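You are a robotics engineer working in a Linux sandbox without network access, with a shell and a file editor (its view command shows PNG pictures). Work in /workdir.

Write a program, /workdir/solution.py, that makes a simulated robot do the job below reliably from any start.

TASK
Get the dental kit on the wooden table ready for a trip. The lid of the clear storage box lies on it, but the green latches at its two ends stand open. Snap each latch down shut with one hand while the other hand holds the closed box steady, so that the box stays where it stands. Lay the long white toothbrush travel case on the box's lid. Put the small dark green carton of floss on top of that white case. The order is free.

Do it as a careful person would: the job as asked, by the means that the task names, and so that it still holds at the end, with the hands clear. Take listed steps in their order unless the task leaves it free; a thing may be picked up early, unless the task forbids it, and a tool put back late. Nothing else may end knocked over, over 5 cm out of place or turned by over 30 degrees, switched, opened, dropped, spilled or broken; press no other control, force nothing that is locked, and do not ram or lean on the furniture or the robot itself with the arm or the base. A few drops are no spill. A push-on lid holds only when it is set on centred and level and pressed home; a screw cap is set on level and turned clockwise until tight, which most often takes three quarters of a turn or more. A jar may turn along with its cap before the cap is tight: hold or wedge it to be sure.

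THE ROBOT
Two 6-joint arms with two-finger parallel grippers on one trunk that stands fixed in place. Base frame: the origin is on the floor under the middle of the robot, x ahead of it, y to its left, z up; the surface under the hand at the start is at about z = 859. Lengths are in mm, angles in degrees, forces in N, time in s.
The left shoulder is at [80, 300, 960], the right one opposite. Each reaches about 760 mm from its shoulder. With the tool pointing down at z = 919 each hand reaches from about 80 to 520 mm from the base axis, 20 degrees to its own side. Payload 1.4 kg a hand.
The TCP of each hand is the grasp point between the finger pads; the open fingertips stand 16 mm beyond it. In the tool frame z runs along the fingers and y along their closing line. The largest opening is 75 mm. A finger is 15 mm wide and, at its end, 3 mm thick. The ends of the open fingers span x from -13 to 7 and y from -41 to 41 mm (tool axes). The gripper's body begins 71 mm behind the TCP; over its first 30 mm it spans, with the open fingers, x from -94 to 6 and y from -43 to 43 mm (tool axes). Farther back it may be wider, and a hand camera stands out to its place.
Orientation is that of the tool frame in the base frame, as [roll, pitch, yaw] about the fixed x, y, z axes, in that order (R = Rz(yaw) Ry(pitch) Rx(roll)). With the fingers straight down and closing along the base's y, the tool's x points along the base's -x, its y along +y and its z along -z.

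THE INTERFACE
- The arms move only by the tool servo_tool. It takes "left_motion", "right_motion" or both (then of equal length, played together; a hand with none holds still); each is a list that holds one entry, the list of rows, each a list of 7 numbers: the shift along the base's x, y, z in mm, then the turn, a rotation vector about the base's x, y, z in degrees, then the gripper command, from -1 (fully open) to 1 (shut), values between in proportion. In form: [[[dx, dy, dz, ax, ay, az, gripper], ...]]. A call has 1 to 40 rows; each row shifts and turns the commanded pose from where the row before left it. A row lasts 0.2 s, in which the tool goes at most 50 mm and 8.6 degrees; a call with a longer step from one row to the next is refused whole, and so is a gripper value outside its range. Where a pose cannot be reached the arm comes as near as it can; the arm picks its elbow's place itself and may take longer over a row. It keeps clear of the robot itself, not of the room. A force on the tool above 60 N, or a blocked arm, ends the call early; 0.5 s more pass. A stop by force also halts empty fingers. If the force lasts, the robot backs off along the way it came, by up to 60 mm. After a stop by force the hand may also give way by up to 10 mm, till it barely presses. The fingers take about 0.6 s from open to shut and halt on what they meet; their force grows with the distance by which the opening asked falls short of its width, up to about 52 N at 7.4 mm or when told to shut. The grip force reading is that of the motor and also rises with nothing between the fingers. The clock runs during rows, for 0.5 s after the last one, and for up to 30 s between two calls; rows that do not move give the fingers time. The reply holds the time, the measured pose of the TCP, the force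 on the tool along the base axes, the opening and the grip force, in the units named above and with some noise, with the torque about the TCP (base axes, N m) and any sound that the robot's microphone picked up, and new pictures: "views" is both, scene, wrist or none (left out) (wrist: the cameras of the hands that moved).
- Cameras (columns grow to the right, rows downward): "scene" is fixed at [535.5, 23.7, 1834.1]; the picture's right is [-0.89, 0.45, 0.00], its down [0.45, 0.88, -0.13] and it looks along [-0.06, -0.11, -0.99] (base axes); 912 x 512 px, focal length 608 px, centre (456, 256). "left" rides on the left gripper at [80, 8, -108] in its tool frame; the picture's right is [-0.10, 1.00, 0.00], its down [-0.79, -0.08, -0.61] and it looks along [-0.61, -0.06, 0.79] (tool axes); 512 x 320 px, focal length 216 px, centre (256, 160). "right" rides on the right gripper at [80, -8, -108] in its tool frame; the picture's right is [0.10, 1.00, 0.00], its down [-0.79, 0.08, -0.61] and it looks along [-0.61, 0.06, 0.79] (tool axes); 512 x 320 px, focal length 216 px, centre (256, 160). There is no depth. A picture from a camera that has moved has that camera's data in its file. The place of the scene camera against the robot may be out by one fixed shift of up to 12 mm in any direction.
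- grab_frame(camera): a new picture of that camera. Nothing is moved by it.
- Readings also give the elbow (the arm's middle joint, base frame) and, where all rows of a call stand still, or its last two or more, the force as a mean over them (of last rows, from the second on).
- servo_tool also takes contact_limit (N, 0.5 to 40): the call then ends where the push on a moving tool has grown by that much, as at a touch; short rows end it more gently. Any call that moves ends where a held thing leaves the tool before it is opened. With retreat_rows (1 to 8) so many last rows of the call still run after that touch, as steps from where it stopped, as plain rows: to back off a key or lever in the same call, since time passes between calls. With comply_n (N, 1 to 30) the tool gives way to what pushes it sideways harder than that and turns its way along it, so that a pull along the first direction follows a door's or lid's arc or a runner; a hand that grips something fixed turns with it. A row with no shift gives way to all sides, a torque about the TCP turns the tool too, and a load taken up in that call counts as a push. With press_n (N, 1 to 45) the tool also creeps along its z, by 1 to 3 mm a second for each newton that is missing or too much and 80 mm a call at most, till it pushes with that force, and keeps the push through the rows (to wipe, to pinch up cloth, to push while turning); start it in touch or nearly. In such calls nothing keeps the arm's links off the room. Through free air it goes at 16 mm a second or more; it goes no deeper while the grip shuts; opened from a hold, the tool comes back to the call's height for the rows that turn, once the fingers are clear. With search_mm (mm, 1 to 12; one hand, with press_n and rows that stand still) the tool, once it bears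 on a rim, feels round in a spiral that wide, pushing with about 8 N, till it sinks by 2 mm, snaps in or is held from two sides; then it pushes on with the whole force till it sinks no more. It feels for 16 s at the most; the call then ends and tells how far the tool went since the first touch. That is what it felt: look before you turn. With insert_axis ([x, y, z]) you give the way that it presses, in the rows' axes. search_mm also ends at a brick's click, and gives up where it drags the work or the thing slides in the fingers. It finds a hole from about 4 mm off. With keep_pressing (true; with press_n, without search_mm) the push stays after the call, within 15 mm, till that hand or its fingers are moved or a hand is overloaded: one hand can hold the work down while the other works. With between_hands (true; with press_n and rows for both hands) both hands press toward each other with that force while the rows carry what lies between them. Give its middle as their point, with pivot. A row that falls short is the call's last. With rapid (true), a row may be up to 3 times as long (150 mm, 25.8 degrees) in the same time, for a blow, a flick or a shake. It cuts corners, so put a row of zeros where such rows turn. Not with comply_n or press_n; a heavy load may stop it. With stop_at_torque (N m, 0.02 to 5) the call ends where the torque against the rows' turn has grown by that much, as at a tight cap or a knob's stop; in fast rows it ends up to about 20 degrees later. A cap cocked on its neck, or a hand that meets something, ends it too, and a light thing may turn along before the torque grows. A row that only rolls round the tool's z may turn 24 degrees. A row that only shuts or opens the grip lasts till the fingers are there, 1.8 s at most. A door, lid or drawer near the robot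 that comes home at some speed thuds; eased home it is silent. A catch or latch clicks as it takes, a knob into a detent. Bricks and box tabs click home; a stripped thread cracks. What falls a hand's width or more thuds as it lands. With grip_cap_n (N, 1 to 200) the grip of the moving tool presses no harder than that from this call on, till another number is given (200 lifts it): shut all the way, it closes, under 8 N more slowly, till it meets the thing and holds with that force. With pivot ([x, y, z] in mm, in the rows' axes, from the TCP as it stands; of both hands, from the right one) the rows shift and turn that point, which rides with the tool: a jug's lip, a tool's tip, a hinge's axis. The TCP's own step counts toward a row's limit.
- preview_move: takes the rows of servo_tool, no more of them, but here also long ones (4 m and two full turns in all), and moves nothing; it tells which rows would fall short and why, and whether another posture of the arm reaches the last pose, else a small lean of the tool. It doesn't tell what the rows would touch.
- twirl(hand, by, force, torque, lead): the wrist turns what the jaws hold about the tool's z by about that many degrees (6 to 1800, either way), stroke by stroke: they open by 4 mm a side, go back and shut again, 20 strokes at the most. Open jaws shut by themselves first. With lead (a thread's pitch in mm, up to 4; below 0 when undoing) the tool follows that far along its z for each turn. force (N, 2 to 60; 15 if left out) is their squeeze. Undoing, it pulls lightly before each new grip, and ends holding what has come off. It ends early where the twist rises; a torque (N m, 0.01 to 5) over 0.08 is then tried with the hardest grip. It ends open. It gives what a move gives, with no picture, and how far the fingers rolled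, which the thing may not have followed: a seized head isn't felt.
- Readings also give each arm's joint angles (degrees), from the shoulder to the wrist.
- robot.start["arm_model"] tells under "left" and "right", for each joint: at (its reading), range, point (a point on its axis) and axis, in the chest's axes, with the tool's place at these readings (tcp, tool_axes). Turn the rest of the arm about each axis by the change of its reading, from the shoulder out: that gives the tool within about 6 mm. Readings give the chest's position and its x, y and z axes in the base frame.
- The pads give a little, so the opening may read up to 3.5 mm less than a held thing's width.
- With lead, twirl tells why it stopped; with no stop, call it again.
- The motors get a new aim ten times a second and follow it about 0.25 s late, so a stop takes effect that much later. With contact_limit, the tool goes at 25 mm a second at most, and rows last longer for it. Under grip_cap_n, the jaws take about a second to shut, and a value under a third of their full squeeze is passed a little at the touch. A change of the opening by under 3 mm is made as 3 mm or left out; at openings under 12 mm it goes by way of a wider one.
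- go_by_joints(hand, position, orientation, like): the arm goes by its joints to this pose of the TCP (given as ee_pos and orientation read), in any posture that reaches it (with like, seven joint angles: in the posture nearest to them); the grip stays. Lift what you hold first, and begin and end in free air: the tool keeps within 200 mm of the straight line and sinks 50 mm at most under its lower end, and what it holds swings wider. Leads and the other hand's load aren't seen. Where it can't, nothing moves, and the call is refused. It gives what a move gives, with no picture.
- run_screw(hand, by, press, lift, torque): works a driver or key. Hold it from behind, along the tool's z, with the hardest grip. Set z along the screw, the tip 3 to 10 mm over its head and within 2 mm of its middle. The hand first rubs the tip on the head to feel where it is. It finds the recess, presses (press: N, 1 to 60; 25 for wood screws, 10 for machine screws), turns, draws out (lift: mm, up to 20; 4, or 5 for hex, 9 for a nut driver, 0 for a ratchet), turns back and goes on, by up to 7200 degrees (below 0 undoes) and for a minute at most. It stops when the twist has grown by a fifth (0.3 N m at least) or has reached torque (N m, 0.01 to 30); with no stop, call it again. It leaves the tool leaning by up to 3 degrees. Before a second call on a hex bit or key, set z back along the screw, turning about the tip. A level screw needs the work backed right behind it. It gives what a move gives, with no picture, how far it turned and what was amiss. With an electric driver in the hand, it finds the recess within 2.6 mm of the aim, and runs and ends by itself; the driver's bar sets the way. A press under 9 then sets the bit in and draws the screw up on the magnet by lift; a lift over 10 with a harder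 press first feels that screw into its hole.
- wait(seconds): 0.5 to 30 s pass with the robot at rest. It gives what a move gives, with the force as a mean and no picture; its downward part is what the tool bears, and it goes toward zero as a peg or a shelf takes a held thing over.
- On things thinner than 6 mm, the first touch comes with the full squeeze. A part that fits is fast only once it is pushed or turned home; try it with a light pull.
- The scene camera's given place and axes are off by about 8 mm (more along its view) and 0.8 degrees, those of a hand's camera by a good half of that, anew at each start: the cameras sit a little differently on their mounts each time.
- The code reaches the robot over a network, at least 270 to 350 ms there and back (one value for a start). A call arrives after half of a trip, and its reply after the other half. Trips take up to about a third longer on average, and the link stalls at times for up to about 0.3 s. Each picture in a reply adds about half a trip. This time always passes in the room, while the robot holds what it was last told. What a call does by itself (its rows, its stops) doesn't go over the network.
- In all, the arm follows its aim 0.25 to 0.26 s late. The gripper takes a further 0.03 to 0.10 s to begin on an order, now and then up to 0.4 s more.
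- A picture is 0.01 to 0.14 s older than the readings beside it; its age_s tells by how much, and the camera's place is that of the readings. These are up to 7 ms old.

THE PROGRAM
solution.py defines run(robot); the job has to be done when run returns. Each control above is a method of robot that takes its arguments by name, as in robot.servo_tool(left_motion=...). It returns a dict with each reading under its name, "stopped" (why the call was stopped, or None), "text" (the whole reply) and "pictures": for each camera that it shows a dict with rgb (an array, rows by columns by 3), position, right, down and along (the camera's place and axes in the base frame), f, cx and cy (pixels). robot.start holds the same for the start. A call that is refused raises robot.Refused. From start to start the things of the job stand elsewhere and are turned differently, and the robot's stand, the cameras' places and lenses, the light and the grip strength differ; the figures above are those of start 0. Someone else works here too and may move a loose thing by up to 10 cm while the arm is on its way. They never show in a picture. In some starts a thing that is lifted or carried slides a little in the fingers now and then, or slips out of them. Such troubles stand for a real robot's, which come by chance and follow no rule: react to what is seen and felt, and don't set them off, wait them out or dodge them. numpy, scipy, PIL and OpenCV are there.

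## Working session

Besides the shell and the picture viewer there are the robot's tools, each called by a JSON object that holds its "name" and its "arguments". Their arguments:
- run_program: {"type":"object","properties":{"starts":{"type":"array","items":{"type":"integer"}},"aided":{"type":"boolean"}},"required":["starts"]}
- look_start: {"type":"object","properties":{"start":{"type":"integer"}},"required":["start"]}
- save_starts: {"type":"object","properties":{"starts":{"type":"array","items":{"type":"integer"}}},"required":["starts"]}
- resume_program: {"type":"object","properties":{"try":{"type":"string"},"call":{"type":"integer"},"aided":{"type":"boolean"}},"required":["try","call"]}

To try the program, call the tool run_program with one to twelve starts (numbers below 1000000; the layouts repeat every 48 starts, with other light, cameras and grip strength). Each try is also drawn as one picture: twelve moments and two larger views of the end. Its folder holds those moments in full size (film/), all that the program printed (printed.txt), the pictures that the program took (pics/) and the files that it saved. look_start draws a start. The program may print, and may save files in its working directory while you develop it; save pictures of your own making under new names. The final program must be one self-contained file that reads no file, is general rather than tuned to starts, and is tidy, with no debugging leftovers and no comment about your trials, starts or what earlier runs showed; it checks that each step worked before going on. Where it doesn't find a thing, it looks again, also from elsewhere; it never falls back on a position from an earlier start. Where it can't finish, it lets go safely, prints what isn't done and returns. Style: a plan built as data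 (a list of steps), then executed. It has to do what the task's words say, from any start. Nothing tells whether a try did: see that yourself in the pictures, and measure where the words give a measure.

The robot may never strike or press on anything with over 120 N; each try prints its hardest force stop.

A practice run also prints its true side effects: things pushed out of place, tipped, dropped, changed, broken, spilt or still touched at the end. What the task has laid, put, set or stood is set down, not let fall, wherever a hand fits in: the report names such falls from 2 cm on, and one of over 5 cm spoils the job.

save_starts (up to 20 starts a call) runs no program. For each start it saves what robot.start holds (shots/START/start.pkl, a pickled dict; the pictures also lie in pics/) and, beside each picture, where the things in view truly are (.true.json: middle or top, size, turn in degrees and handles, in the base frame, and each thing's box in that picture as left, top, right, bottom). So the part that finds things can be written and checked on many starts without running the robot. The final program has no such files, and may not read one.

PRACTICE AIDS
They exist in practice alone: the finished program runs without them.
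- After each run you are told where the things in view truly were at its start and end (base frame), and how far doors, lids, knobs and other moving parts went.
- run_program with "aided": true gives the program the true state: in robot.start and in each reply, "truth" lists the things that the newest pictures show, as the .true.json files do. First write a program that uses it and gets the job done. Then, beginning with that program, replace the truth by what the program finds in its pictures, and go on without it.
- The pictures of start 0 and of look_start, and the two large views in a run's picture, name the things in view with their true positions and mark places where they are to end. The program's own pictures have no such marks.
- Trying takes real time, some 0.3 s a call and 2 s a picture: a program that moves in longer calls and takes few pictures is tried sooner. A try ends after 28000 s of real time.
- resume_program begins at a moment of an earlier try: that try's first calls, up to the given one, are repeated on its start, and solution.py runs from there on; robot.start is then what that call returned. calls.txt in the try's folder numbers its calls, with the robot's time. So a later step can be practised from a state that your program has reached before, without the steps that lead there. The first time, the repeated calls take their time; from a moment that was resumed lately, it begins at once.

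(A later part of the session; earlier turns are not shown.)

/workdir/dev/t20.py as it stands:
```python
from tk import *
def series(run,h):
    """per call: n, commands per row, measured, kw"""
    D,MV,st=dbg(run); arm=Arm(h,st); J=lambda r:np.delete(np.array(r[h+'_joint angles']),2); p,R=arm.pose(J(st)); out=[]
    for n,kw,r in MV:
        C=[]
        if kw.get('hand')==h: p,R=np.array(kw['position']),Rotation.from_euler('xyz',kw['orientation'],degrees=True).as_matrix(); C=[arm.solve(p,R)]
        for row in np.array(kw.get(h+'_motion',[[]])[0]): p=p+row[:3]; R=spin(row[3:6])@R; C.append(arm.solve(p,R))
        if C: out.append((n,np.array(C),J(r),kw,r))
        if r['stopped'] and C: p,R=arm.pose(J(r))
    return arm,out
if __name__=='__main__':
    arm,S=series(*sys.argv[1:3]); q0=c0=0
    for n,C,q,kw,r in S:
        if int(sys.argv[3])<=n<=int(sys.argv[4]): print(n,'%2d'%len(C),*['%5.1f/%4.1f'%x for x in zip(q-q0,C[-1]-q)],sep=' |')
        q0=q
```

```bash
cd /workdir && cat src/d_job.py
```

```text
# ---------------------------------------------------------------- the job

class Job:
    """The steps of the plan. Each checks its own result and raises Trouble if that is not right."""

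    def __init__(self, robot):
        self.body = Body(robot)
        self.world = self.body.world
        self.planner = Planner(self.world)
        self.troubles = Trouble, robot.Refused
        self.done, self.unseen, self.taken_at = set(), set(SIZES), {}
        self.deeper, self.lookouts = dict.fromkeys(LATCH_END, 0), iter(LOOKOUTS * ATTEMPTS)

    def travel(self, hand, goal, step=35):
        body = self.body
        body.follow(hand, self.planner.route(hand, body.true(hand), goal, body.openings[hand],
                                             body.true(OTHER[hand]))[1:], step)

    def shift(self, hand, goal, within=None):
        """Move a hand a short way to a place, turning it only as far as its reach needs."""
        arm, start = self.body.arms[hand], self.body.true(hand)
        tcp, axes = arm.pose(start)

        def cost(q):
            there, turned = arm.pose(q)
            return (norm(there - goal) / 2) ** 2 + 100 * ((turned - axes) ** 2).sum((1, 2)) + self.planner.strain(hand, q)

        end = minimise(cost, start, np.full(6, 2 + norm(goal - tcp) / 3), 1500, 12)[0]
        self.body.follow(hand, np.linspace(start, end, 4)[1:], 18, within)

    def rise(self, hand, height):
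        """Lift a hand while drawing it back along its fingers."""
        tcp, axes = self.world.tool(hand, self.body.joints)
        self.shift(hand, tcp + height * unit(Z - axes[:, 2]))

    def parked(self, hand):
        return norm(self.body.joints[hand] - PARKED) < 5

    def park(self, *hands):
        for hand in hands:
            if not self.parked(hand):
                self.travel(hand, PARKED + self.world.joint_error(hand))

    def look(self, hand, name, may_be_hidden=False):
        """Take a picture in which a thing must be found, where it was or anywhere else."""
        shot = self.body.shoot(hand)
        seen = self.world.observe(shot, [name])[name]
        if not (seen or (seen is None and may_be_hidden) or self.world.find(name, shot)):
            raise Trouble(f"the {name} is not seen where it was")

    def view(self, hand, points, distance, seen_from=()):
        self.travel(hand, self.planner.view(hand, points, self.body.true(OTHER[hand]), distance, seen_from))
        return self.body.shoot(hand)

    def search(self, *needed):
        """See all things with the scene camera; for a needed one that it misses, look over the table with the hands."""
        def take_in(shot):
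            seen = self.world.observe(shot, self.unseen)
            self.unseen -= {name for name in SIZES if name in self.unseen and (seen.get(name) or self.world.find(name, shot))}

        self.park(*HANDS)
        self.unseen = set(SIZES)
        take_in(self.body.shoot("scene"))
        while self.unseen.intersection(needed):
            spot = next(self.lookouts, None)
            if not spot:
                raise Trouble(f"the {min(self.unseen.intersection(needed))} is nowhere to be seen")
            hand = "left" if spot[1] > 0 else "right"
            self.park(OTHER[hand])
            take_in(self.view(hand, [*spot, self.world.top("table")] + BRICK * [200, 200, 0], 330))

    def need(self, *names):
        if self.unseen.intersection(names):
            self.search(*names)

    def survey(self):
        """Find the things, and show them to each hand from two sides, which measures that arm's errors too."""
        world = self.world
        for hand in HANDS:
            if not self.parked(hand):
                self.rise(hand, 130)
        self.search("box", *GRIP_FORCE)
        for hand, arm in self.body.arms.items():
            name = min(GRIP_FORCE, key=lambda name: norm(world.block(name)[0] - arm.base))
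            latch = min(LATCH_END, key=lambda latch: norm(world.hinge(latch)[0] - arm.base))
            points = np.vstack([placed(BRICK * size, origin, axes)
                                for origin, axes, size in (world.block(name), world.plate(latch, 90))])
            eyes = []
            for _ in range(4):
                shot = self.view(hand, points, 270, eyes)
                seen = world.observe(shot, [name])
                eyes.append(world.camera(shot)[0])
                for other in SIZES:
                    if other not in seen or (other == name and not seen[name]):
                        world.find(other, shot)
                if len(eyes) > 1 and seen["box"]:
                    break
            self.park(hand)

    def stroke(self, way, *end):
        return self.planner.latch_stroke(way.pusher, way.latch, way.finger, way.push, *end)

    def hold_box(self, way):
        """Bring the pusher over the latch and set the holder down on the lid; returns the holder's joint angles."""
        body, world, planner = self.body, self.world, self.planner
        if planner.arm_gap(way.pusher, self.stroke(way), body.true(way.holder)).min() < 50:
            self.park(way.holder)
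        body.fingers(way.pusher, 75 * abs(way.finger))
        body.fingers(way.holder, 0)
        self.travel(way.pusher, self.stroke(way)[0])
        self.look(way.pusher, "box")
        self.travel(way.holder, planner.lid_touch(way.holder, way.latch, way.hold)[0])
        seen = world.observe(body.shoot(way.holder))["box"]
        body.follow(way.pusher, self.stroke(way)[1], 12)
        if not (world.observe(body.shoot(way.pusher))["box"] or seen):
            raise Trouble("the box is not seen where it was")
        body.follow(way.holder, planner.lid_touch(way.holder, way.latch, way.hold)[1:], 10)
        for share in (0.5, 1):
            touch = body.joints[way.holder]
            body.press({way.holder: (touch, fingertip(0), share * latch_forces(X, 0)[1])}, 10)
        return touch

    def fold_latch(self, way):
        """Fold the latch down till the fingertip lies against it, anew if that is too near the hinge.
        Returns whether the latch has clicked already."""
        body, arm = self.body, self.body.arms[way.pusher]
        depth = np.interp(-leaning(way.push)[2, 2], (0, 1), PUSH_DEPTHS) + self.deeper[way.latch]
        height = arm.pose(self.stroke(way, depth)[-1])[0][2]
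        body.follow(way.pusher, self.stroke(way)[1], 12, within=4)
        body.follow(way.pusher, self.stroke(way)[2:4], 5)
        depth -= over(arm.pose(self.stroke(way)[3])[0][2] - body.place(way.pusher)[2])
        for count in range(3):
            if count:
                body.follow(way.pusher, self.stroke(way)[3], 8)
            clicks = body.clicks
            body.follow(way.pusher, self.stroke(way, depth, 2)[4:], 3)
            too_high = body.place(way.pusher)[2] - height
            if too_high < 3 or body.clicks > clicks:
                break
            depth += min(too_high - 1, 5)
        return body.clicks > clicks

    def snap_latch(self, way, holding):
        """Push on the folded latch, harder each time, till it clicks; the holder pushes against that."""
        body, outward = self.body, self.world.hinge(way.latch)[1][:, 1]
        touch, clicks = body.joints[way.pusher], body.clicks
        shut = body.arms[way.pusher].pose(self.stroke(way)[-1])[0]
        for strength in PUSHES:
            push, hold = latch_forces(outward, strength)
            body.press({way.pusher: (touch, fingertip(way.finger), push), way.holder: (holding, fingertip(0), hold)},
                       17, rest=4, and_back=True)
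            if body.clicks > clicks:
                return
            if (shut - body.place(way.pusher)) @ outward > 2:
                self.deeper[way.latch] = max(self.deeper[way.latch] - 4, -5)
                raise Trouble("the finger has slid off the latch")
        self.deeper[way.latch] += 3
        raise Trouble("the latch has not clicked")

    def leave_latch(self, way):
        """Take the pusher out and up, farther out if the latch catches it; then let the box go."""
        body, outward = self.body, self.world.hinge(way.latch)[1][:, 1]
        touch = body.arms[way.pusher].pose(self.stroke(way)[-1])[0]
        for room in (12 if way.latch in self.done else 22, 30, 42):
            self.shift(way.pusher, touch + room * outward, within=4)
            self.shift(way.pusher, touch + room * outward + 60 * Z)
            if body.place(way.pusher)[2] > touch[2] + 42:
                break
        body.follow(way.holder, self.planner.lid_touch(way.holder, way.latch, way.hold)[::-1], 15)
        self.world.doubt("box", (2, 2, 0, 0, 0, 1))

    def shut_latch(self, latch):
        """One hand holds the box by its lid while the other folds the latch down and pushes till it clicks."""
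        body, world = self.body, self.world
        if latch in self.done:
            return
        self.need("box")
        way = self.planner.latching(latch)
        holding = self.hold_box(way)
        try:
            if not self.fold_latch(way):
                self.snap_latch(way, holding)
            self.done.add(latch)
        finally:
            world.assume(world.at[latch], *((0, 2) if latch in self.done else (30, 30)))
            self.leave_latch(way)

    def lies_on(self, name, target):
        """Whether a thing is believed to lie well inside the top of another."""
        origin, axes, size = self.world.block(target)
        offset = abs((self.world.block(name)[0] - origin) @ axes)[:2]
        return self.world.things[name].support == target and bool((offset < size[:2] * [0.3, 0.38]).all())

    def check_held(self, hand, name):
        origin, axes, size = self.world.block(name)
        if not -7 < self.body.openings[hand] - size[abs(axes[1]).argmax()] < 5:
            raise Trouble(f"the {name} is not squarely between the fingers")

    def reach_for(self, name, target):
        """Bring open fingers round a thing in a way that suits its target, looking on the way.
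        Returns the hand, or None if the thing has been moved meanwhile."""
        body, world, planner = self.body, self.world, self.planner
        origin, axes, size = world.block(name)
        ways = [(hand, quarter) for hand, arm in body.arms.items() for quarter in range(4)
                if size[1 - quarter % 2] < 60 and arm.side * origin[1] < 120]
        (cost, row), hand, quarter = min(((planner.transfer(hand, name, target, quarter), hand, quarter)
                                          for hand, quarter in ways), key=lambda way: way[0][0])
        if cost > 1000:
            raise Trouble(f"the {name} cannot be reached")
        grip, opening = planner.grip(name, quarter, row)
        self.park(OTHER[hand])
        body.fingers(hand, opening)
        self.travel(hand, planner.taking(hand, name, grip)[0])
        for stage in range(3):
            if stage:
                body.follow(hand, planner.taking(hand, name, grip)[1:stage + 1], 10, within=2)
            self.look(hand, name, may_be_hidden=stage == 2)
            place, turn, shape = world.block(name)
            if norm(place - origin) > 8 or norm(np.cross(turn[0], axes[0])) > 0.1 or abs(shape[2] - size[2]) > 4:
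                if stage:
                    self.rise(hand, 50)
                return None
            origin = place
        return hand

    def pick(self, name, target):
        """Take a thing and lift it; returns the hand."""
        body, world = self.body, self.world
        hand = next(filter(None, (self.reach_for(name, target) for _ in range(4))), None)
        if not hand:
            raise Trouble(f"the {name} does not stay in one place")
        body.fingers(hand, 0, GRIP_FORCE[name])
        self.taken_at[hand] = body.true(hand), world.things[name].support
        world.hold(name, hand, body.joints)
        self.check_held(hand, name)
        self.rise(hand, 40)
        self.check_held(hand, name)
        return hand

    def release(self, hand, name, support):
        """Open the fingers from a thing that stands on its support, and draw the hand back."""
        body, world = self.body, self.world
        origin, axes, _ = world.block(name, None, body.joints)
        world.lay(name, support, origin, heading(axes[:, 1]) - 90, 4)
        body.fingers(hand, body.openings[hand] + 22)
        self.rise(hand, 60)

    def put(self, name, target):
        """Carry a thing over its target, lower it there and let go."""
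        body, world, planner = self.body, self.world, self.planner
        self.need(name, target)
        if name in self.done and self.lies_on(name, target):
            return
        if target != "box" and not self.lies_on(target, "box"):
            raise Trouble(f"the {target} is not in its place")
        hand = self.pick(name, target)

        def above(*heights):
            return planner.setting_down(hand, target, world.block(name), row, heights)

        shot = body.shoot("scene")
        if world.observe(shot, [target])[target] is False:
            world.find(target, shot)
        row = planner.setting(hand, name, target)
        self.travel(hand, above(35)[0], 22)
        self.check_held(hand, name)
        world.observe(body.shoot(hand), [name])
        body.follow(hand, above(12), 6, within=2)
        world.observe(body.shoot(hand), [name])
        self.check_held(hand, name)
        body.follow(hand, above(10, -3), 4)
        self.check_held(hand, name)
        self.release(hand, name, target)
        self.done.add(name)
        self.search(name, target)
        if not self.lies_on(name, target):
            raise Trouble(f"the {name} does not lie well on the {target}")

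    def withdraw(self):
        """With the hands parked, see once more that everything is as asked."""
        self.search("box", *GRIP_FORCE)
        self.park(*HANDS)
        self.world.find("box", self.body.shoot("scene"))
        for entry in PLAN:
            args = entry.get("args")
            if entry["step"] == "put" and not self.lies_on(*args):
                raise Trouble("the {} is not on the {}".format(*args))
            if entry["step"] == "shut_latch" and self.world.get(*args)[0] > 35:
                self.done.discard(*args)
                raise Trouble("a latch stands open")

    def make_safe(self):
        """After trouble: stop pressing, put back what is still held, and take the hands away."""
        body, world = self.body, self.world
        body.drive({hand: [body.joints[hand]] for hand in HANDS}, 15, rest=4)
        for hand, arm in body.arms.items():
            name = next((name for name, thing in world.things.items() if thing.support == hand), None)
            if name:
                grasp, support = self.taken_at[hand]
                tcp, axes = arm.pose(grasp)
                if body.openings[hand] > 8 and norm(arm.pose(body.true(hand))[0] - tcp) > 8:
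                    self.travel(hand, arm.solve(tcp + 15 * (Z - axes[:, 2]), axes), 20)
                    body.follow(hand, grasp, 5)
                self.release(hand, name, support)
            elif not self.parked(hand):
                self.rise(hand, 60)
        self.park(*HANDS)

    def attempt(self, step, *args):
        """Try a step a few times, making safe and looking afresh in between; returns what stood in its way."""
        for count in range(ATTEMPTS):
            self.planner.wariness = 15 * count
            try:
                return step(*args)
            except self.troubles as trouble:
                last, self.unseen = trouble, set(SIZES)
            for _ in range(ATTEMPTS):
                with suppress(*self.troubles):
                    self.make_safe()
                    break
        return last


def run(robot):
    job = Job(robot)
    for _ in range(PASSES):
        troubles = {entry["goal"]: job.attempt(getattr(job, entry["step"]), *entry.get("args", ())) for entry in PLAN}
        if not any(troubles.values()):
            return
    for goal, trouble in troubles.items():
        if trouble:
            print(f"Not done: {goal} ({trouble})")
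```

```bash
cd /workdir && cat src/b_vision.py
```

```text
# ---------------------------------------------------------------- seeing

WOOD = np.array([0.75, 0.60, 0.38])
# After balancing on the wood: the hue, the departures from it and the saturations at which likeness is 0 and 1.
COLOURS = dict(box=(76, (27, 15), (0.36, 0.58)), floss=(137, (42, 24), (0.28, 0.56)),
               shaded_floss=(112, (50, 34), (0.15, 0.35)),
               lozenges=(4, (18, 10), (0.58, 0.76)), tester=(44, (15, 7), (0.6, 0.76)))


def sample(image, pixels):
    """The image's values at pixels (..., 2) that lie between the grid's points."""
    flat = pixels.reshape(len(pixels), -1, 2).astype(np.float32)
    values = cv2.remap(image, flat, None, cv2.INTER_LINEAR, borderMode=cv2.BORDER_REPLICATE)
    return values.reshape(pixels.shape[:-1] + image.shape[2:])


def fill_hull(image, pixels, value):
    if len(pixels):
        hull = cv2.convexHull(np.clip(pixels * 8, -8e4, 8e4).astype(np.int32))
        cv2.fillConvexPoly(image, hull, value, shift=3)


def match(evidence, outlines, rim):
    """At each pixel: how well the evidence fills these outlines, laid around it, and ends there."""
    half = np.minimum(abs(np.vstack(outlines)).max(0) + rim + 1, 400).astype(int)
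    inside = np.zeros(2 * half[::-1] + 1, np.float32)
    for outline in outlines:
        fill_hull(inside, outline + half, 1)
    around = cv2.dilate(inside, cv2.getStructuringElement(cv2.MORPH_ELLIPSE, (2 * rim + 1,) * 2)) - inside
    kernel = 0.6 * inside / (inside.sum() + 1) - 0.4 * around / (around.sum() + 1)
    return cv2.filter2D(evidence, -1, kernel, borderType=cv2.BORDER_CONSTANT)


class Shot:
    """A picture with the readings at its time, and how much each pixel looks like each thing."""

    def __init__(self, camera, picture, joints, openings):
        self.camera, self.joints, self.openings = camera, joints, openings
        self.origin = np.array(picture["position"])
        self.axes = Rotation.from_matrix(np.c_[picture["right"], picture["down"], picture["along"]]).as_matrix()
        self.focal, self.middle = picture["f"], np.array([picture["cx"], picture["cy"]]) - 0.5
        rgb = cv2.GaussianBlur(np.asarray(picture["rgb"], np.float32) / 255, (0, 0), 0.6)
        hue, saturation, value = cv2.split(cv2.cvtColor(rgb, cv2.COLOR_RGB2HSV))
        wood = rgb[(abs(hue - 39) < 17) & (abs(saturation - 0.55) < 0.2) & (value > 0.3)]
        if len(wood) > 2000:
            rgb *= WOOD / np.median(wood[wood[:, 0] >= np.median(wood[:, 0])], 0)
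        hue, saturation, value = cv2.split(cv2.cvtColor(rgb, cv2.COLOR_RGB2HSV))
        self.tones = np.sqrt(rgb)
        self.likeness = {}
        for name, (middle, departures, saturations) in COLOURS.items():
            like = (ramp(abs((hue - middle + 180) % 360 - 180), *departures) * ramp(saturation, *saturations)
                    * ramp(value, 0.04, 0.1))
            self.likeness[name] = cv2.morphologyEx(like, cv2.MORPH_CLOSE, np.ones((5, 5)))
        shaded = 0.42 * self.likeness.pop("shaded_floss") * ramp(value, 0.58, 0.45)
        self.likeness["floss"] = np.maximum(self.likeness["floss"], shaded)
        self.likeness["case"] = ramp(saturation, 0.42, 0.25) * ramp(value, 0.25, 0.42)
        if camera == "scene":
            self.likeness["case"] *= 0.5 + 0.5 * ramp(value, 0.62, 0.8)
        self.likeness["fingers"] = ramp(value, 0.42, 0.24)


@dataclass
class Thing:
    support: str = "table"      # the table, another thing or a hand
    attitude: np.ndarray = field(default_factory=lambda: np.eye(3))


@dataclass
class Fit:
    share: float                # of the visible outline that lies on edges in the picture
    cover: float                # how much of the thing's colour there is inside it
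    surprise: float             # squared standard deviations from what was believed
    mean: np.ndarray
    covariance: np.ndarray

    def good(self):
        return bool(self.share > 0.58 and self.cover > 0.22 and self.surprise < 30)

    def merit(self):
        return self.share - 0.01 * self.surprise


class World:
    """What is believed about the things, the cameras and the joints. Methods that take a state
    work on stacks of states as well."""

    def __init__(self, arms, shots):
        self.arms, self.things, self.mounts = arms, {}, {}
        sizes = dict(table=1, scene=8, **{name: 1 for name in LATCH_END}, **{name: 9 for name in SIZES})
        for hand in HANDS:
            sizes.update({hand: 8, hand + " joints": 6, hand + " slack": 6})
        ends = np.cumsum(list(sizes.values()))
        self.at = {name: np.arange(end - size, end) for (name, size), end in zip(sizes.items(), ends)}
        self.mean, self.covariance = np.zeros(ends[-1]), np.zeros((ends[-1], ends[-1]))
        self.assume(self.at["table"], TABLE_HEIGHT, 8)
        # A camera's errors: shift, turn, focal length, and the pixels by which outlines swell.
        self.assume(self.at["scene"], 0, [10, 10, 12, 0.7, 0.7, 0.7, 0.005, 0.4])
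        for name, size in SIZES.items():
            self.assume(self.at[name][6:], size, np.array(size) * (0.01 if name == "box" else 0.025))
        for name in LATCH_END:
            self.assume(self.at[name], 90, 3)
        for hand, arm in arms.items():
            shot = shots[hand]
            q = shot.joints[hand]
            tcp, axes = arm.pose(q)
            self.mounts[hand] = (shot.origin - tcp) @ axes, axes.T @ shot.axes
            self.assume(self.at[hand], 0, [3.5, 3.5, 3.5, 0.5, 0.5, 0.5, 0.008, 0.4])
            # The joints are off by degrees, yet together they move the tool by millimetres only.
            lever = (arm.pose(q + np.eye(6))[0] - tcp) / 9
            block = np.ix_(*[self.at[hand + " joints"]] * 2)
            self.covariance[block] = np.linalg.inv(np.diag(np.array([1, 2.5, 3, 3.5, 2, 2]) ** -2) + lever @ lever.T)

    def assume(self, index, mean, deviation):
        """Start some entries of the state afresh."""
        self.mean[index] = mean
        self.covariance[index] = self.covariance[:, index] = 0
        self.covariance[index, index] = np.square(deviation)

    def get(self, name, state=None):
        return (self.mean if state is None else state)[..., self.at[name]]

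    def joint_error(self, hand, state=None):
        return self.get(hand + " joints", state) + self.get(hand + " slack", state)

    def top(self, name, state=None):
        if name == "table":
            return self.get(name, state)[..., 0]
        values = self.get(name, state)
        return self.top(self.things[name].support, state) + values[..., 2] + values[..., 8]

    def block(self, name, state=None, joints=None):
        """Middle of the foot, axes and size of a thing; of a held one in the tool frame, unless joints are given."""
        thing, values = self.things[name], self.get(name, state)
        origin, axes = values[..., :3], spin(values[..., 3:6]) @ thing.attitude
        if thing.support not in HANDS:
            origin = origin + self.top(thing.support, state)[..., None] * Z
        elif joints:
            tcp, tool = self.tool(thing.support, joints, state)
            origin, axes = tcp + apply(tool, origin), tool @ axes
        return origin, axes, values[..., 6:]

    def tool(self, hand, joints, state=None):
        return self.arms[hand].pose(joints[hand] + self.joint_error(hand, state))

    def hinge(self, latch, state=None):
        """A latch's hinge: its middle, and axes with x along it, y away from the box and z up."""
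        origin, axes, size = self.block("box", state)
        axes = axes * [LATCH_END[latch], LATCH_END[latch], 1]
        return origin + apply(axes, size * [0, 0.5, 1] - [0, *HINGE_INSET]), axes

    def plate(self, latch, angle):
        """The block of a latch that stands open by this angle."""
        (origin, axes), (low, high) = self.hinge(latch), np.array(LATCH_PLATE)
        axes = axes @ rot(X, angle - 90)
        return origin + axes @ [0, (low[1] + high[1]) / 2, low[2]], axes, high - low

    def obstacles(self, but=()):
        """Blocks around all that lies about, by name."""
        blocks = {name: self.block(name) for name, thing in self.things.items() if thing.support not in HANDS}
        if "box" in blocks:
            blocks.update({latch: self.plate(latch, self.get(latch)[0]) for latch in LATCH_END})
        return {name: block for name, block in blocks.items() if name not in but}

    def beneath(self, name, places):
        """What a thing would lie on at each of these places."""
        supports = np.full(places.shape[:-1], "table")
        for below in takewhile(name.__ne__, ("box", "case")):
            if below in self.obstacles():
                origin, axes, size = self.block(below)
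                supports[(abs((places - origin)[..., :2] @ axes[:2, :2]) < size[:2] / 2).all(-1)] = below
        return supports

    def lay(self, name, support, place, yaw, doubt):
        """Believe that a thing lies on a support, at about this place and turn."""
        self.things[name] = Thing(support, rot(Z, yaw))
        self.assume(self.at[name][:6], [*place[:2], 0, 0, 0, 0], [doubt, doubt, 0.5, 0.3, 0.3, min(doubt, 10)])

    def hold(self, name, hand, joints):
        """Believe that a thing has been taken between the fingers."""
        (origin, axes, size), (tcp, tool) = self.block(name), self.tool(hand, joints)
        foot = (origin - tcp) @ tool
        foot[1] = -axes[:, 2] @ tool[:, 1] * size[2] / 2
        self.things[name] = Thing(hand, tool.T @ axes)
        self.assume(self.at[name][:6], [*foot, 0, 0, 0], [2, 1, 2, 3, 3, 3])

    def doubt(self, name, deviation):
        """Allow for a thing having shifted and turned by about this much."""
        index = self.at[name][:6]
        self.covariance[index, index] += np.square(deviation)

    def points(self, part, shot, state=None):
        """The corners of a part; of a finger, the line that the hand's camera sees as its outline."""
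        if part in LATCH_END:
            origin, axes = self.hinge(part, state)
            return placed(corners(*LATCH_PLATE), origin, axes @ rot(X, self.get(part, state)[..., 0] - 90))
        if part in SIZES:
            origin, axes, size = self.block(part, state, shot.joints)
            return placed((BAR if part == "case" else BRICK) * size[..., None, :], origin, axes)
        z, back, front, thick = FINGER.T
        line = np.vstack([np.c_[front, thick, z][-2::-1], np.c_[back, 0 * z, z][:-3]])
        line = (line + Y * shot.openings[shot.camera] / 2) * [1, 1 if part == "finger A" else -1, 1]
        return placed(line, *self.tool(shot.camera, shot.joints, state))

    def camera(self, shot, state=None):
        error = self.get(shot.camera, state)
        origin, axes = self.mounts.get(shot.camera, (shot.origin, shot.axes))
        origin, axes = origin + error[..., :3], spin(error[..., 3:6]) @ axes
        if shot.camera in HANDS:
            tcp, tool = self.tool(shot.camera, shot.joints, state)
            origin, axes = tcp + apply(tool, origin), tool @ axes
        return origin, axes, shot.focal * (1 + error[..., 6])

    def project(self, points, shot, state=None):
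        """Pixels and depths of points."""
        origin, axes, focal = self.camera(shot, state)
        local = (points - origin[..., None, :]) @ axes
        return local[..., :2] / np.maximum(local[..., 2:], 5) * focal[..., None, None] + shot.middle, local[..., 2]

    def clear_of_robot(self, shot):
        """1 where no part of the robot may be in the picture, else 0."""
        clear = np.zeros(shot.tones.shape[:2], np.float32)
        clear[3:-3, 3:-3] = 1
        rays = unit(np.vstack([corners((-1, -1, -1), (1, 1, 1)), np.eye(3), -np.eye(3)]))
        for hand, arm in self.arms.items():
            groups = hand_balls(shot.openings[hand])
            centres, radii = arm.balls(shot.joints[hand] + self.joint_error(hand), np.vstack(groups))
            shells = centres[:, None] + rays * (1.1 * radii + (1.5 if hand == shot.camera else 10))[:, None, None]
            *pieces, links = np.split(shells, np.cumsum([len(group) for group in groups]))
            pieces = pieces[:3] if hand == shot.camera else pieces + [links[k:k + 2] for k in range(len(links) - 1)]
            for piece in pieces:
                pixels, depth = self.project(piece.reshape(-1, 3), shot)
                fill_hull(clear, pixels[depth > 10], 0)
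        return clear

    def clear_view(self, part, shot):
        """1 where nothing may stand before the part in the picture, else 0."""
        if part.startswith("finger"):
            return np.ones(shot.tones.shape[:2], np.float32)
        clear, eye = self.clear_of_robot(shot), self.camera(shot)[0]
        middle = self.points(part, shot).mean(0)
        for other in [*self.things, *(LATCH_END if "box" in self.things else ())]:
            points = self.points(other, shot)
            if other == "box" and part in LATCH_END:
                points = points - 12 * Z
            origin, axes, size = self.obstacles()[other] if other in LATCH_END else self.block(other, None, shot.joints)
            local = (points - origin) @ axes
            nearest = origin + axes @ np.clip((middle - origin) @ axes, local.min(0), local.max(0))
            if other != part and (eye - nearest) @ (nearest - middle) > 0:
                pixels, depth = self.project(points, shot)
                fill_hull(clear, pixels if depth.max() > 10 else [], 0)
        return clear

    def outline(self, part, shot, state):
        """Evenly spread places on a part's outline: their weights on its points, pixels and outward normals."""
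        pixels, depth = self.project(self.points(part, shot, state), shot, state)
        if part.startswith("finger"):
            first, second = np.arange(len(pixels) - 1), np.arange(1, len(pixels))
        else:
            first = cv2.convexHull(pixels.astype(np.float32), returnPoints=False).ravel()
            second = np.roll(first, -1)
        sides = pixels[second] - pixels[first]
        run = np.r_[0, np.cumsum(norm(sides))]
        way = (np.arange(56) + 0.5) / 56 * run[-1]
        k = np.searchsorted(run, way) - 1
        share = ((way - run[k]) / norm(sides)[k])[:, None]
        weights = np.eye(len(pixels))[first[k]] * (1 - share) + np.eye(len(pixels))[second[k]] * share
        places, normals = weights @ pixels, unit(sides[k])[:, ::-1] * [1, -1]
        normals *= np.sign(((places - pixels.mean(0)) * normals).sum())
        weights = weights / np.maximum(depth, 5)
        return weights / weights.sum(1, keepdims=True), places, normals

    def likely_shift(self, part, colour, shot, clear, states):
        """The shift in the picture that lays the part on its colour, within what the belief allows."""
        pixels = self.project(self.points(part, shot, states), shot, states)[0]
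        middle = np.clip(pixels[0].mean(0), 0, np.array(clear.shape[::-1]) - 1).round()
        moves = (pixels[1:] - pixels[0]).mean(1) / 1e-3
        precision = np.linalg.inv(moves.T @ moves + 2 * np.eye(2))
        score = match((2 * shot.likeness[colour] - 1) * clear, [pixels[0] - middle], 5)
        shifts = np.dstack(np.meshgrid(*map(np.arange, clear.shape[::-1]))) - middle
        far = ((shifts @ precision) * shifts).sum(-1)
        return shifts.reshape(-1, 2)[np.argmax(score - 0.012 * far - (far > 25))]

    @staticmethod
    def edges(places, normals, reach, colour, shot, clear):
        """Along each normal the best edge that has the colour inside: its pixel, whether one was found,
        and whether the place is in view."""
        steps = np.arange(-reach - 3, reach + 3.1, 0.5)
        lines = places[:, None] + steps[:, None] * normals[:, None]
        strip = lines[:, :, None] + (normals[:, ::-1] * [1, -1])[:, None, None] * np.array([[-1], [0], [1]])
        tones, likeness = sample(shot.tones, strip).mean(2), sample(shot.likeness[colour], strip).mean(2)
        k = np.arange(6, len(steps) - 6)
        inside, outside = (np.mean([likeness[:, k + side * d] for d in (3, 4, 5, 6)], 0) for side in (-1, 1))
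        slope = norm(tones[:, k + 2] - tones[:, k - 2])
        score = slope * (0.2 + 0.2 * ramp(inside, 0.1, 0.5) + 0.6 * ramp(inside - outside, 0.05, 0.5))
        score *= ramp(inside - outside, -0.3, -0.05)
        best = (score * (1 - 0.4 * (steps[k] / reach) ** 2)).argmax(1)
        near = abs(np.arange(len(k)) - best[:, None]) <= 3
        peak = np.take_along_axis(score, best[:, None], 1)
        weights = over(score - 0.6 * peak) * near + 1e-9
        found = places + normals * (weights @ steps[k] / weights.sum(1))[:, None]
        in_view = sample(clear, np.stack([places - 2 * normals, places + 2 * normals], 1)).min(1) > 0.9
        return found, in_view & (peak[:, 0] > 0.03) & (sample(clear, found[:, None])[:, 0] > 0.9), in_view

    def fit(self, name, shot):
        """The belief as it would be with this thing's outline in this picture; None if that is out of view."""
        parts = dict(box=list(LATCH_END), fingers=["finger A", "finger B"]).get(name, [name])
        values, vectors = np.linalg.eigh(self.covariance)
        root = (vectors * np.sqrt(over(values))).T
        nudges = np.vstack([np.zeros(len(root)), 1e-3 * root])
        views = {}
        for part in parts:
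            if self.project(self.points(part, shot), shot)[1].min() > 15:
                clear = self.clear_view(part, shot)
                if sample(clear, self.outline(part, shot, self.mean)[1][:, None]).mean() > 0.3:
                    views[part] = clear, self.likely_shift(part, name, shot, clear, self.mean + nudges)
        if not views:
            return None
        change = np.zeros(len(root))
        for turn, (reach, tolerance) in enumerate(((7, 4), (6, 2.5), (4, 1.5), (3, 1))):
            targets = []
            for part, (clear, shift) in views.items():
                weights, places, normals = self.outline(part, shot, self.mean + change @ root)
                found, valid, in_view = self.edges(places + shift * (turn == 0), normals, reach, name, shot, clear)
                targets.append((part, weights[in_view], normals[in_view], found[in_view], valid[in_view]))
            valid = np.concatenate([target[-1] for target in targets])
            if len(valid) < 12:
                return None
            for _ in range(3):
                states, misses, noise = self.mean + change @ root + nudges, [], []
                for part, weights, normals, found, _ in targets:
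                    pixels, depth = self.project(weights @ self.points(part, shot, states), shot, states)
                    misses.append(((pixels - found) * normals).sum(-1) + self.get(shot.camera, states)[:, 7:])
                    noise.append(np.hypot(1.0, 0.6 * shot.focal / np.maximum(depth[0], 15)))
                misses = np.hstack(misses) / np.concatenate(noise)
                slopes = (misses[1:] - misses[0]) / 1e-3
                trust = 0.4 * valid / (1 + (misses[0] / tolerance) ** 2) ** 2
                information = (slopes * trust) @ slopes.T + np.eye(len(root))
                change -= np.linalg.solve(information, slopes @ (trust * misses[0]) + change)
        mean, colours = self.mean + change @ root, [0]
        for part, (clear, _) in views.items():
            inside = np.zeros_like(clear)
            fill_hull(inside, self.outline(part, shot, mean)[1], 1)
            colours.extend(shot.likeness[name][inside * clear > 0])
        return Fit(np.mean(valid & (abs(misses[0]) < 1.3)), np.mean(colours), change @ change,
                   mean, root.T @ np.linalg.solve(information, root))

    def confirm(self, name, shot, may_have_moved=False):
        """Take in a thing's outline. True if it is about where believed, False if not, None if out of view."""
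        fit = self.fit(name, shot)
        if fit and may_have_moved:
            before = self.covariance.copy()
            self.doubt(name, (7, 0, 6, 3, 12, 3) if self.things[name].support in HANDS else (20, 20, 0, 0, 0, 10))
            moved, self.covariance = self.fit(name, shot), before
            if moved and moved.good() and moved.merit() > fit.merit() + 0.06:
                fit = moved
        if not (fit and fit.good()):
            return fit and False
        if name in self.obstacles() and self.things[name].support != self.beneath(name, self.get(name, fit.mean)[:3]):
            return False
        self.mean, self.covariance = fit.mean, fit.covariance
        return True

    def observe(self, shot, loose=()):
        """Take in a picture, last of all the things that may have moved; tells of each what confirm tells."""
        if shot.camera in HANDS:
            self.assume(self.at[shot.camera + " slack"], 0, [0.25, 0.25, 0.3, 0.4, 0.4, 0.4])
            if shot.openings[shot.camera] > 70:
                self.confirm("fingers", shot)
        names = sorted(self.things, key=lambda name: (name in loose and name != "box", list(SIZES).index(name)))
        return {name: self.confirm(name, shot, name in loose) for name in names}

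    def candidates(self, name, support, shot, yaws):
        """The likeliest places and turns of a thing on a support, from the picture seen as if from above."""
        cell = 3
        self.lay(name, support, (0, 0), 0, 0)
        shapes = [self.points(part, shot) for part in (LATCH_END if name == "box" else [name])]
        grid = np.dstack(np.broadcast_arrays(*np.meshgrid(np.arange(200, 950, cell), np.arange(-600, 600, cell)),
                                             np.mean(shapes, (0, 1))[2]))
        pixels, depth = self.project(grid, shot)
        evidence = sample((2 * shot.likeness[name] - 1) * self.clear_of_robot(shot), pixels) * (depth > 20)
        scores = np.array([match(evidence, [(shape @ rot(Z, yaw).T)[:, :2] / cell for shape in shapes], 4)
                           for yaw in yaws])
        score, found = scores.max(0), []
        score[self.beneath(name, grid) != support] = 0
        for _ in range(3):
            index = np.unravel_index(score.argmax(), score.shape)
            if score[index] > 0.3:
                found.append((score[index], grid[index], yaws[scores[(slice(None), *index)].argmax()]))
            score[norm(grid - grid[index]) < 40] = 0
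        return found

    def variants(self, name):
        """Other ways in which a thing may be now: a handicap, and what to assume."""
        if name == "box":
            index = np.concatenate([self.at[latch] for latch in LATCH_END])
            return [(0.1, (index, angles, 20)) for angles in product((10, 80), repeat=2)]
        small, middle, long = np.sort(self.get(name)[6:])
        faces = [(middle, long, small), (small, long, middle), (small, middle, long)][:3 if long < 70 else 2]
        return [(0.15 if size[2] > small else -0.1, (self.at[name][6:], size, 0.7)) for size in faces
                if name in GRIP_FORCE and size[2] != self.get(name)[8]]

    def find(self, name, shot):
        """Search a picture for a thing, wherever and however it lay before."""
        before = best = self.mean.copy(), self.covariance.copy(), dict(self.things)
        last_yaw = heading(self.block(name)[1][:, 0]) if name in self.things else 0
        variants, turns, best_score = [(0, ([], 0, 0))] + self.variants(name), [0], 0
        if shot.camera in HANDS:
            turns = range(0, 180, 30) if max(SIZES[name]) < 70 else (0, -10, 10)
        for support in ["table"] + [below for below in RAISED.get(name, ()) if below in self.obstacles()]:
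            self.mean, self.covariance = before[0].copy(), before[1].copy()
            candidates = self.candidates(name, support, shot, last_yaw + np.arange(-90, 90, 6))
            for (score, place, yaw), (handicap, assumed), turn in product(candidates, variants, turns):
                self.mean, self.covariance = before[0].copy(), before[1].copy()
                self.assume(*assumed)
                self.lay(name, support, place, yaw + turn, 60)
                fit = self.fit(name, shot)
                if fit and fit.good() and fit.share > 0.68 and fit.cover > 0.46:
                    score += fit.merit() + 0.5 * fit.cover - handicap
                    if score > best_score:
                        best_score, best = score, (fit.mean, fit.covariance, dict(self.things))
        self.mean, self.covariance, self.things = best
        return best_score > 0
```

```bash
cd /workdir/dev && cat ed.py mk.sh hook.py t19.py t25.py t9.py rep.py; ls ../runs
```

```text
import glob
def sub(f,*pairs):
    f=glob.glob('/workdir/src/'+f+'_*.py')[0] if len(f)==1 else f; s=open(f).read()
    for a,b in zip(pairs[::2],pairs[1::2]):
        if isinstance(a,tuple):
            assert s.count(a[0])==1,(f,a,s.count(a[0])); i=s.index(a[0]); j=s.index(a[1],i+1) if a[1] else len(s); s=s[:i]+b+s[j:]
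        else:
            assert s.count(a)==1,(f,a,s.count(a)); s=s.replace(a,b)
    open(f,'w').write(s)
cd /workdir; cat src/[a-d]_*.py > solution.py; [ "$1" = final ] || cat dev/hook.py >> solution.py; python3 -m py_compile solution.py

# ---- dev hook
import pickle, copy, time, traceback
_run=run
def run(robot):
    np.set_printoptions(suppress=True,precision=1,linewidth=250)
    L=open('log.txt','w'); D=[]; T={}; N=[0]; W=[None]; B=[None]; MV=[]
    def say(*a): print(*a,file=L,flush=True)
    def note(r):
        t=r.get('truth')
        if t:
            if isinstance(t,dict): t=t.get('things',t)
            T.update({x['name']:x for x in t})
        for p in (r.get('pictures') or {}).values(): p['call']=N[0]
    class Proxy:
        start=robot.start; Refused=robot.Refused
        def __getattr__(s,k):
            def f(**kw):
                r=getattr(robot,k)(**kw); N[0]+=1; note(r)
                ex=[l for l in r['text'].split('\n') if l.startswith('heard') or 'reach' in l or 'stopp' in l or 'itself' in l]
                if ex or r['stopped']: say('   #%d'%N[0],r['stopped'],ex)
                MV.append((N[0],kw,{k:v for k,v in r.items() if k not in('pictures','truth')}))
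                return r
            return f
    note(robot.start)
    def wrap(cls,name,before=None,after=None):
        f=getattr(cls,name)
        def g(s,*a,**k):
            if before: before(s,*a,**k)
            r=f(s,*a,**k)
            if after: after(r,s,*a,**k)
            return r
        setattr(cls,name,g)
    def meta(r,s,camera,picture,*a): s.meta={k:v for k,v in picture.items() if k!='rgb'}
    wrap(Shot,'__init__',None,meta)
    wrap(Body,'__init__',lambda s,*a:B.__setitem__(0,s))
    F=[]
    def snap(w): return w.mean.copy(),w.covariance.copy(),copy.deepcopy({k:vars(t) for k,t in w.things.items()})
    def pre(kind):
        def f(w,*a,**k):
            W[0]=w; F.clear(); sh=[x for x in a if isinstance(x,Shot)][0]
            D.append(dict(kind=kind,args=[x for x in a if x is not sh],kw=k,shot=(sh.camera,sh.meta,sh.joints,sh.openings),before=snap(w),truth=dict(T),mounts=w.mounts))
        return f
    def post(r,w,*a,**k):
        d=D[-1]; d['after']=snap(w); c=d['shot'][0]; j=''
        if c in HANDS: j=w.tool(c,d['shot'][2])[0]-w.tool(c,d['shot'][2],d['before'][0])[0]
        say('  ',len(D)-1,d['kind'],'#%d'%d['shot'][1]['call'],c,d['args'],j,*(F if d['kind']!='find' else sorted([f for f in F if '!' not in f],key=lambda f:int(f[3:].split('/')[0]))[-2:]),r if d['kind']=='find' else '')
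    wrap(World,'observe',pre('observe'),post); wrap(World,'find',pre('find'),post)
    wrap(World,'fit',None,lambda f,w,n,s,*a:f and F.append('%s%s%.0f/%.0f/%.0f'%(n[:2],' ' if f.good() else '!',f.share*100,f.cover*100,f.surprise)))
    for n in('survey','shut_latch','put','withdraw','make_safe','search','release'):
        if hasattr(Job,n): wrap(Job,n,lambda s,*a,n=n,**k:say(n,a,'#%d'%N[0],'cpu %.0f'%time.process_time()))
    wrap(Job,'check_held',lambda s,h,n:say('   width',s.body.openings[h],'#%d'%N[0]))
    wrap(Planner,'transfer',None,lambda r,s,*a:r[0]<300 and say('   plan',a,round(r[0]),r[1]))
    wrap(Planner,'latching',None,lambda r,s,*a:say('   plan',*vars(r).values()))
    wrap(Trouble,'__init__',lambda s,*a:say('TROUBLE',*a,'#%d'%N[0]))
    def fol(r,s,h,path,step=30,within=None,free=True):
        if step<=18: say('   go',h,'#%d'%N[0],'err',s.arms[h].pose(s.true(h))[0]-s.arms[h].pose(np.atleast_2d(path)[-1])[0],'F',np.array(MV[-1][2][h+'_force']))
    wrap(Body,'follow',None,fol)
    try: _run(Proxy())
    except Exception: say(traceback.format_exc()); raise
    finally:
        say('END #%d'%N[0],'cpu %.0f'%time.process_time()); pickle.dump((D,MV,{k:v for k,v in robot.start.items() if k!='pictures'}),open('dbg.pkl','wb'))
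"""tip corner (y,z) in the believed hinge frame through every latch attempt"""
from tk import *
import re
for run in sys.argv[1:]:
    D,MV,st=dbg(run); L=open(rdir(run)+'/log.txt').read(); 
    for m in re.finditer(r"shut_latch \('(latch .)',\) #(\d+)(?:(?!shut_latch).)*?plan latch . (\w+) \w+ (-?\d) \[([^\]]*)\](.*?)\n(?=(?:shut_latch|put|make_safe|END)[^#]*#(\d+))",L,re.S):
        l,a,h,f,pu,_,b=m.groups(); f=int(f); out=[]; W={}
        for n,kw,r in MV:
            if int(a)<n<=int(b) and h+'_motion' in kw and not kw.get('views'):
                k=max(i for i,d in enumerate(D) if d['shot'][1]['call']<=n)
                if k not in W: W[k]=recall(run,k,'after')[0]
                w=W[k]; j={x:np.delete(np.array(r[x+'_joint angles']),2) for x in HANDS}; p,R=w.tool(h,j); o,A=w.hinge(l)
                t=(p+R@(fingertip(f)-TIP_HALF*np.tanh(4*A[:,1]@R))-o)@A
                if t[2]<36 and norm(t)<70: out.append('%s%.0f,%.0f%s%s'%('P' if OTHER[h]+'_motion' in kw else '',t[1],t[2],'!CLICK' if 'click' in r['text'] else '','!STOP' if r['stopped'] else ''))
        print(run,l[-1],h[0],f,'lean%.0f'%norm(np.array(pu.split()[:2],float)),*out)
from t20 import *
R=[]
for d in sorted(glob.glob('/workdir/runs/0[1-9]*/dbg.pkl')):
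    run=os.path.dirname(d)
    if run[-11:].lstrip('/')<sys.argv[1]: continue
    for h in HANDS:
        arm,S=series(run,h)
        for (_,_,q0,_,_),(n,C,q,kw,r) in zip(S,S[1:]):
            if OTHER[h]+'_motion' in kw and len(C)>7:
                k=abs(C-q0).max(1).argmax(); dq=C[k]-q0; (p,A),(p2,B)=arm.pose(q0),arm.pose(C[k])
                st=r['stopped'] if r['stopped'] and h in r['stopped'] else ''
                if abs(dq).max()>27 or st: R.append((abs(dq).max(),'%s%s#%d %s j%d %.0fmm %.0f° %s%s'%(run[14:].replace('_start',':'),h[0],n,dq.round().astype(int),abs(dq).argmax()+1,norm(p2-p),np.degrees(norm(Rotation.from_matrix(B@A.T).as_rotvec())),'click ' if 'click' in r['text'] else '',('STOP row %s of peak %d'%(st.split()[3],k+1)) if st else '')))
for a,b in sorted(R): print('%.1f'%a,' '.join(b.split()))
from t4 import *
for i in map(int,sys.argv[1:]):
    w=true_world(i); P=Planner(w); o=[]; t=time.time()
    for l in LATCH_END:
        y=P.latching(l); h,g,f,pu,ho=y.pusher,y.holder,y.finger,y.push,y.hold; hg=w.hinge(l); q=P.latch_stroke(h,l,f,pu)
        qh=P.lid_touch(g,l,ho); Fs=np.arange(0,61); FF=latch_forces(hg[1][:,1],34)
        c=P.touch_cost(h,l,f,q[None],FF[0])[0]; c2=P.touch_cost(g,l,0,qh[None],FF[1])[0]; qh=qh[-1]
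        def top(h,q,tip,k):
            a=w.arms[h]; return '%d/%d'%(max([F for F in Fs if a.wind_up(q,tip,latch_forces(hg[1][:,1],F)[k])<=1]),max([0]+[F for F in Fs if P.strain(h,a.pushing(q,tip,latch_forces(hg[1][:,1],F)[k])+[0,0,3.5,0,0,0],0)<1e-6]))
        o.append('x%d %s f%d lean%.0f c%.0f+%.0f push%s hold%s at%s gap%.0f'%(hg[0][0],h[0],f,norm(pu[:2]),c,c2,top(h,q[-1],fingertip(f),0),top(g,qh,fingertip(0),1),ho[3:].astype(int),P.arm_gap(g,qh,q).min()))
    print(i,*o,'%.0fs'%(time.time()-t),sep=' | ',flush=True)
from tk import *
import re
for r in sys.argv[1:]:
    d=rdir(r); L=open(d+'/log.txt').read().split('\n'); o=[]
    for l in L:
        if 'ended early' in l: continue
        if l.startswith(('TROUBLE','END','   #')) or 'Error' in l:
            l=re.sub(r"None |approached as far as the arm can: row \d+ |TROUBLE |[\[\]'\"]|heard: |; the commanded pose.*",'',l.strip()); o.append(l[:130])
    print('==',d[14:],*o[:12],sep=' | ')
003_start0
004_start0
004_start14
004_start4
005_start0
006_start0
007_start0
008_start0
009_start1
009_start13
009_start26
009_start9
010_start1
011_start1
012_start9
013_start11
013_start13
013_start26
013_start3
013_start6
013_start9
014_start11
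014_start13
014_start26
014_start9
015_start26
016_start1
016_start11
016_start13
016_start20
016_start26
016_start9
017_start11
017_start15
017_start20
017_start35
017_start74
```

```bash
cd /workdir/dev && python3 t25.py 013 | tail -40; python3 t19.py 017:15 017:11 017:20 017:35 017:74 016:1 016:9 016:13 016:26
```

```text
27.1 014:13l#72 [ 9 3 3 26 -27 9] j5 168mm 53°
27.1 014:13r#30 [ -3 12 3 -27 25 -4] j4 179mm 29°
27.3 017:20r#51 [ -6 0 -3 -27 18 -3] j4 159mm 36° click
27.3 014:13l#30 [ 9 3 4 26 -27 10] j5 169mm 53°
27.3 014:13l#71 [ 9 3 3 25 -27 10] j5 165mm 53°
27.6 014:13l#31 [ 9 3 2 27 -28 10] j5 170mm 54°
27.9 016:20r#95 [ -5 0 -3 -28 18 -3] j4 157mm 36° click
28.2 017:74r#50 [ -5 0 -4 -28 16 -3] j4 156mm 36° click
28.7 014:13r#31 [ -3 11 3 -29 25 -4] j4 180mm 30°
30.2 016:1r#77 [ 15 1 1 -2 -30 -3] j5 226mm 40° click
30.3 017:15r#247 [ -4 0 -4 -30 7 -4] j4 154mm 34°
30.6 017:11l#31 [ -5 0 -4 -31 17 -3] j4 168mm 38° click
31.0 016:11l#37 [ -5 0 -3 -31 16 -3] j4 165mm 38° click
31.3 017:15r#220 [ -4 0 -3 -31 8 -5] j4 150mm 34° STOP row 13 of peak 10
31.8 017:15r#80 [ -4 0 -4 -32 7 -5] j4 157mm 35° click STOP row 15 of peak 10
32.7 017:15r#191 [ -3 0 -2 -33 7 -5] j4 144mm 34° STOP row 12 of peak 9
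33.9 016:1l#39 [ 14 1 1 -3 -34 -3] j5 214mm 41° click STOP row 15 of peak 13
38.1 017:15r#248 [ -5 0 -5 -38 9 -6] j4 193mm 43° STOP row 13 of peak 12
017:15 A l 1 lean73 15,29 15,29 18,-2 13,-20 P13,-19 P9,-22!CLICK 22,-19
017:15 B r 0 lean63 17,27 17,26 11,12 -4,11 10,12 -5,10 11,12 -6,11 P-19,12 29,-10 32,-27 31,-21
017:15 B r 0 lean24 17,29 17,27 17,-5 13,-25 P12,-26 P21,-35!CLICK!STOP 33,-23
017:15 B r 0 lean63 16,27 16,31 17,-10 9,-18 P9,-18 P8,-19 P6,-18 29,-20
017:15 B r 0 lean22 16,27 16,28 17,-11 10,-16 P8,-15 P17,-15!STOP 17,-16 22,-16 23,-17
017:15 B r 0 lean22 16,28 16,27 17,-8 8,-18 P8,-19 P15,-21!STOP 31,-23 32,36
017:15 B r 0 lean26 17,27 17,26 17,-8 9,-17 P9,-17 P7,-17 P20,-23!STOP 31,-22
017:11 A l 0 lean17 16,30 16,29 18,-5 13,-28 P12,-28 P6,-29!CLICK 20,-19
017:11 B r -1 lean78 14,30 15,29 18,-7 12,-19 P12,-19 P9,-17!CLICK 20,-15 20,-22
017:20 A l 1 lean77 15,25 16,25 17,28 20,7 12,-19 P12,-18 P9,-19!CLICK 21,-19
017:20 B r 0 lean17 18,30 17,29 19,-4 12,-28 P12,-28 P7,-29!CLICK 22,-19
017:35 A l 0 lean19 15,29 16,30 17,-6 13,-28 P9,-28!CLICK 21,-20
017:35 B r 0 lean77 13,30 17,23 14,27 18,4 13,-11 17,-4 14,-16 18,-4 13,-26 P7,-29!CLICK 20,-16
017:74 A l 1 lean85 16,31 15,21 15,31 14,13 11,-18 P7,-20!CLICK 21,-17
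017:74 B r 0 lean17 17,32 17,26 18,-9 12,-27 P10,-28 P8,-27!CLICK 21,-21
016:1 A l 0 lean21 19,27 17,28 21,-18 19,-20 13,-24 20,-23 21,-18 18,-19 12,-17 19,-17 12,-20 P11,-18 P11,-18 P2,-22!CLICK!STOP 21,-19
016:1 B r 0 lean33 18,28 17,28 22,-12 19,-14 20,-26 19,-22 13,-25 23,-15 19,-20 19,-17 11,-17 21,-17 18,-18 12,-19 P11,-19 P10,-19 P7,-25!CLICK 22,-19
016:9 A l 0 lean27 18,28 16,31 20,-22 21,-22 20,-19 13,-23 19,-19 14,-20 P11,-22!CLICK 21,-21
016:9 B r 0 lean62 17,16 16,24 17,27 20,-12 20,-7 18,-23 19,-18 10,-27 18,-12 20,-13 21,-15 11,-16 18,-18 12,-20 P7,-21!CLICK 21,-15 21,-18
016:13 A l 1 lean73 13,20 16,23 17,28 19,-16 18,-25 22,-17 19,-21 9,-28 18,-16 11,-17 17,-20 19,-19 11,-20 P7,-22!CLICK 21,-18
016:13 B r 0 lean18 16,29 17,30 19,-24 18,-14 20,-24 19,-23 13,-24 19,-17 13,-18 19,-18 12,-18 18,-21 12,-21 P9,-22!CLICK 20,-21
016:26 A l 1 lean85 12,12 15,14 14,14 14,13 18,-22 19,-25 19,-22 20,-23 5,-29 18,-23 18,-23 18,-22 8,-25 20,-22 19,-20 18,-1 8,-7 18,-7 19,-8 19,-17 9,-13 P6,-15!CLICK 22,-11 21,-18
016:26 B r 0 lean17 18,29 18,28 21,-20 19,-20 13,-26 20,-18 13,-19 P11,-20!CLICK 22,-21
```

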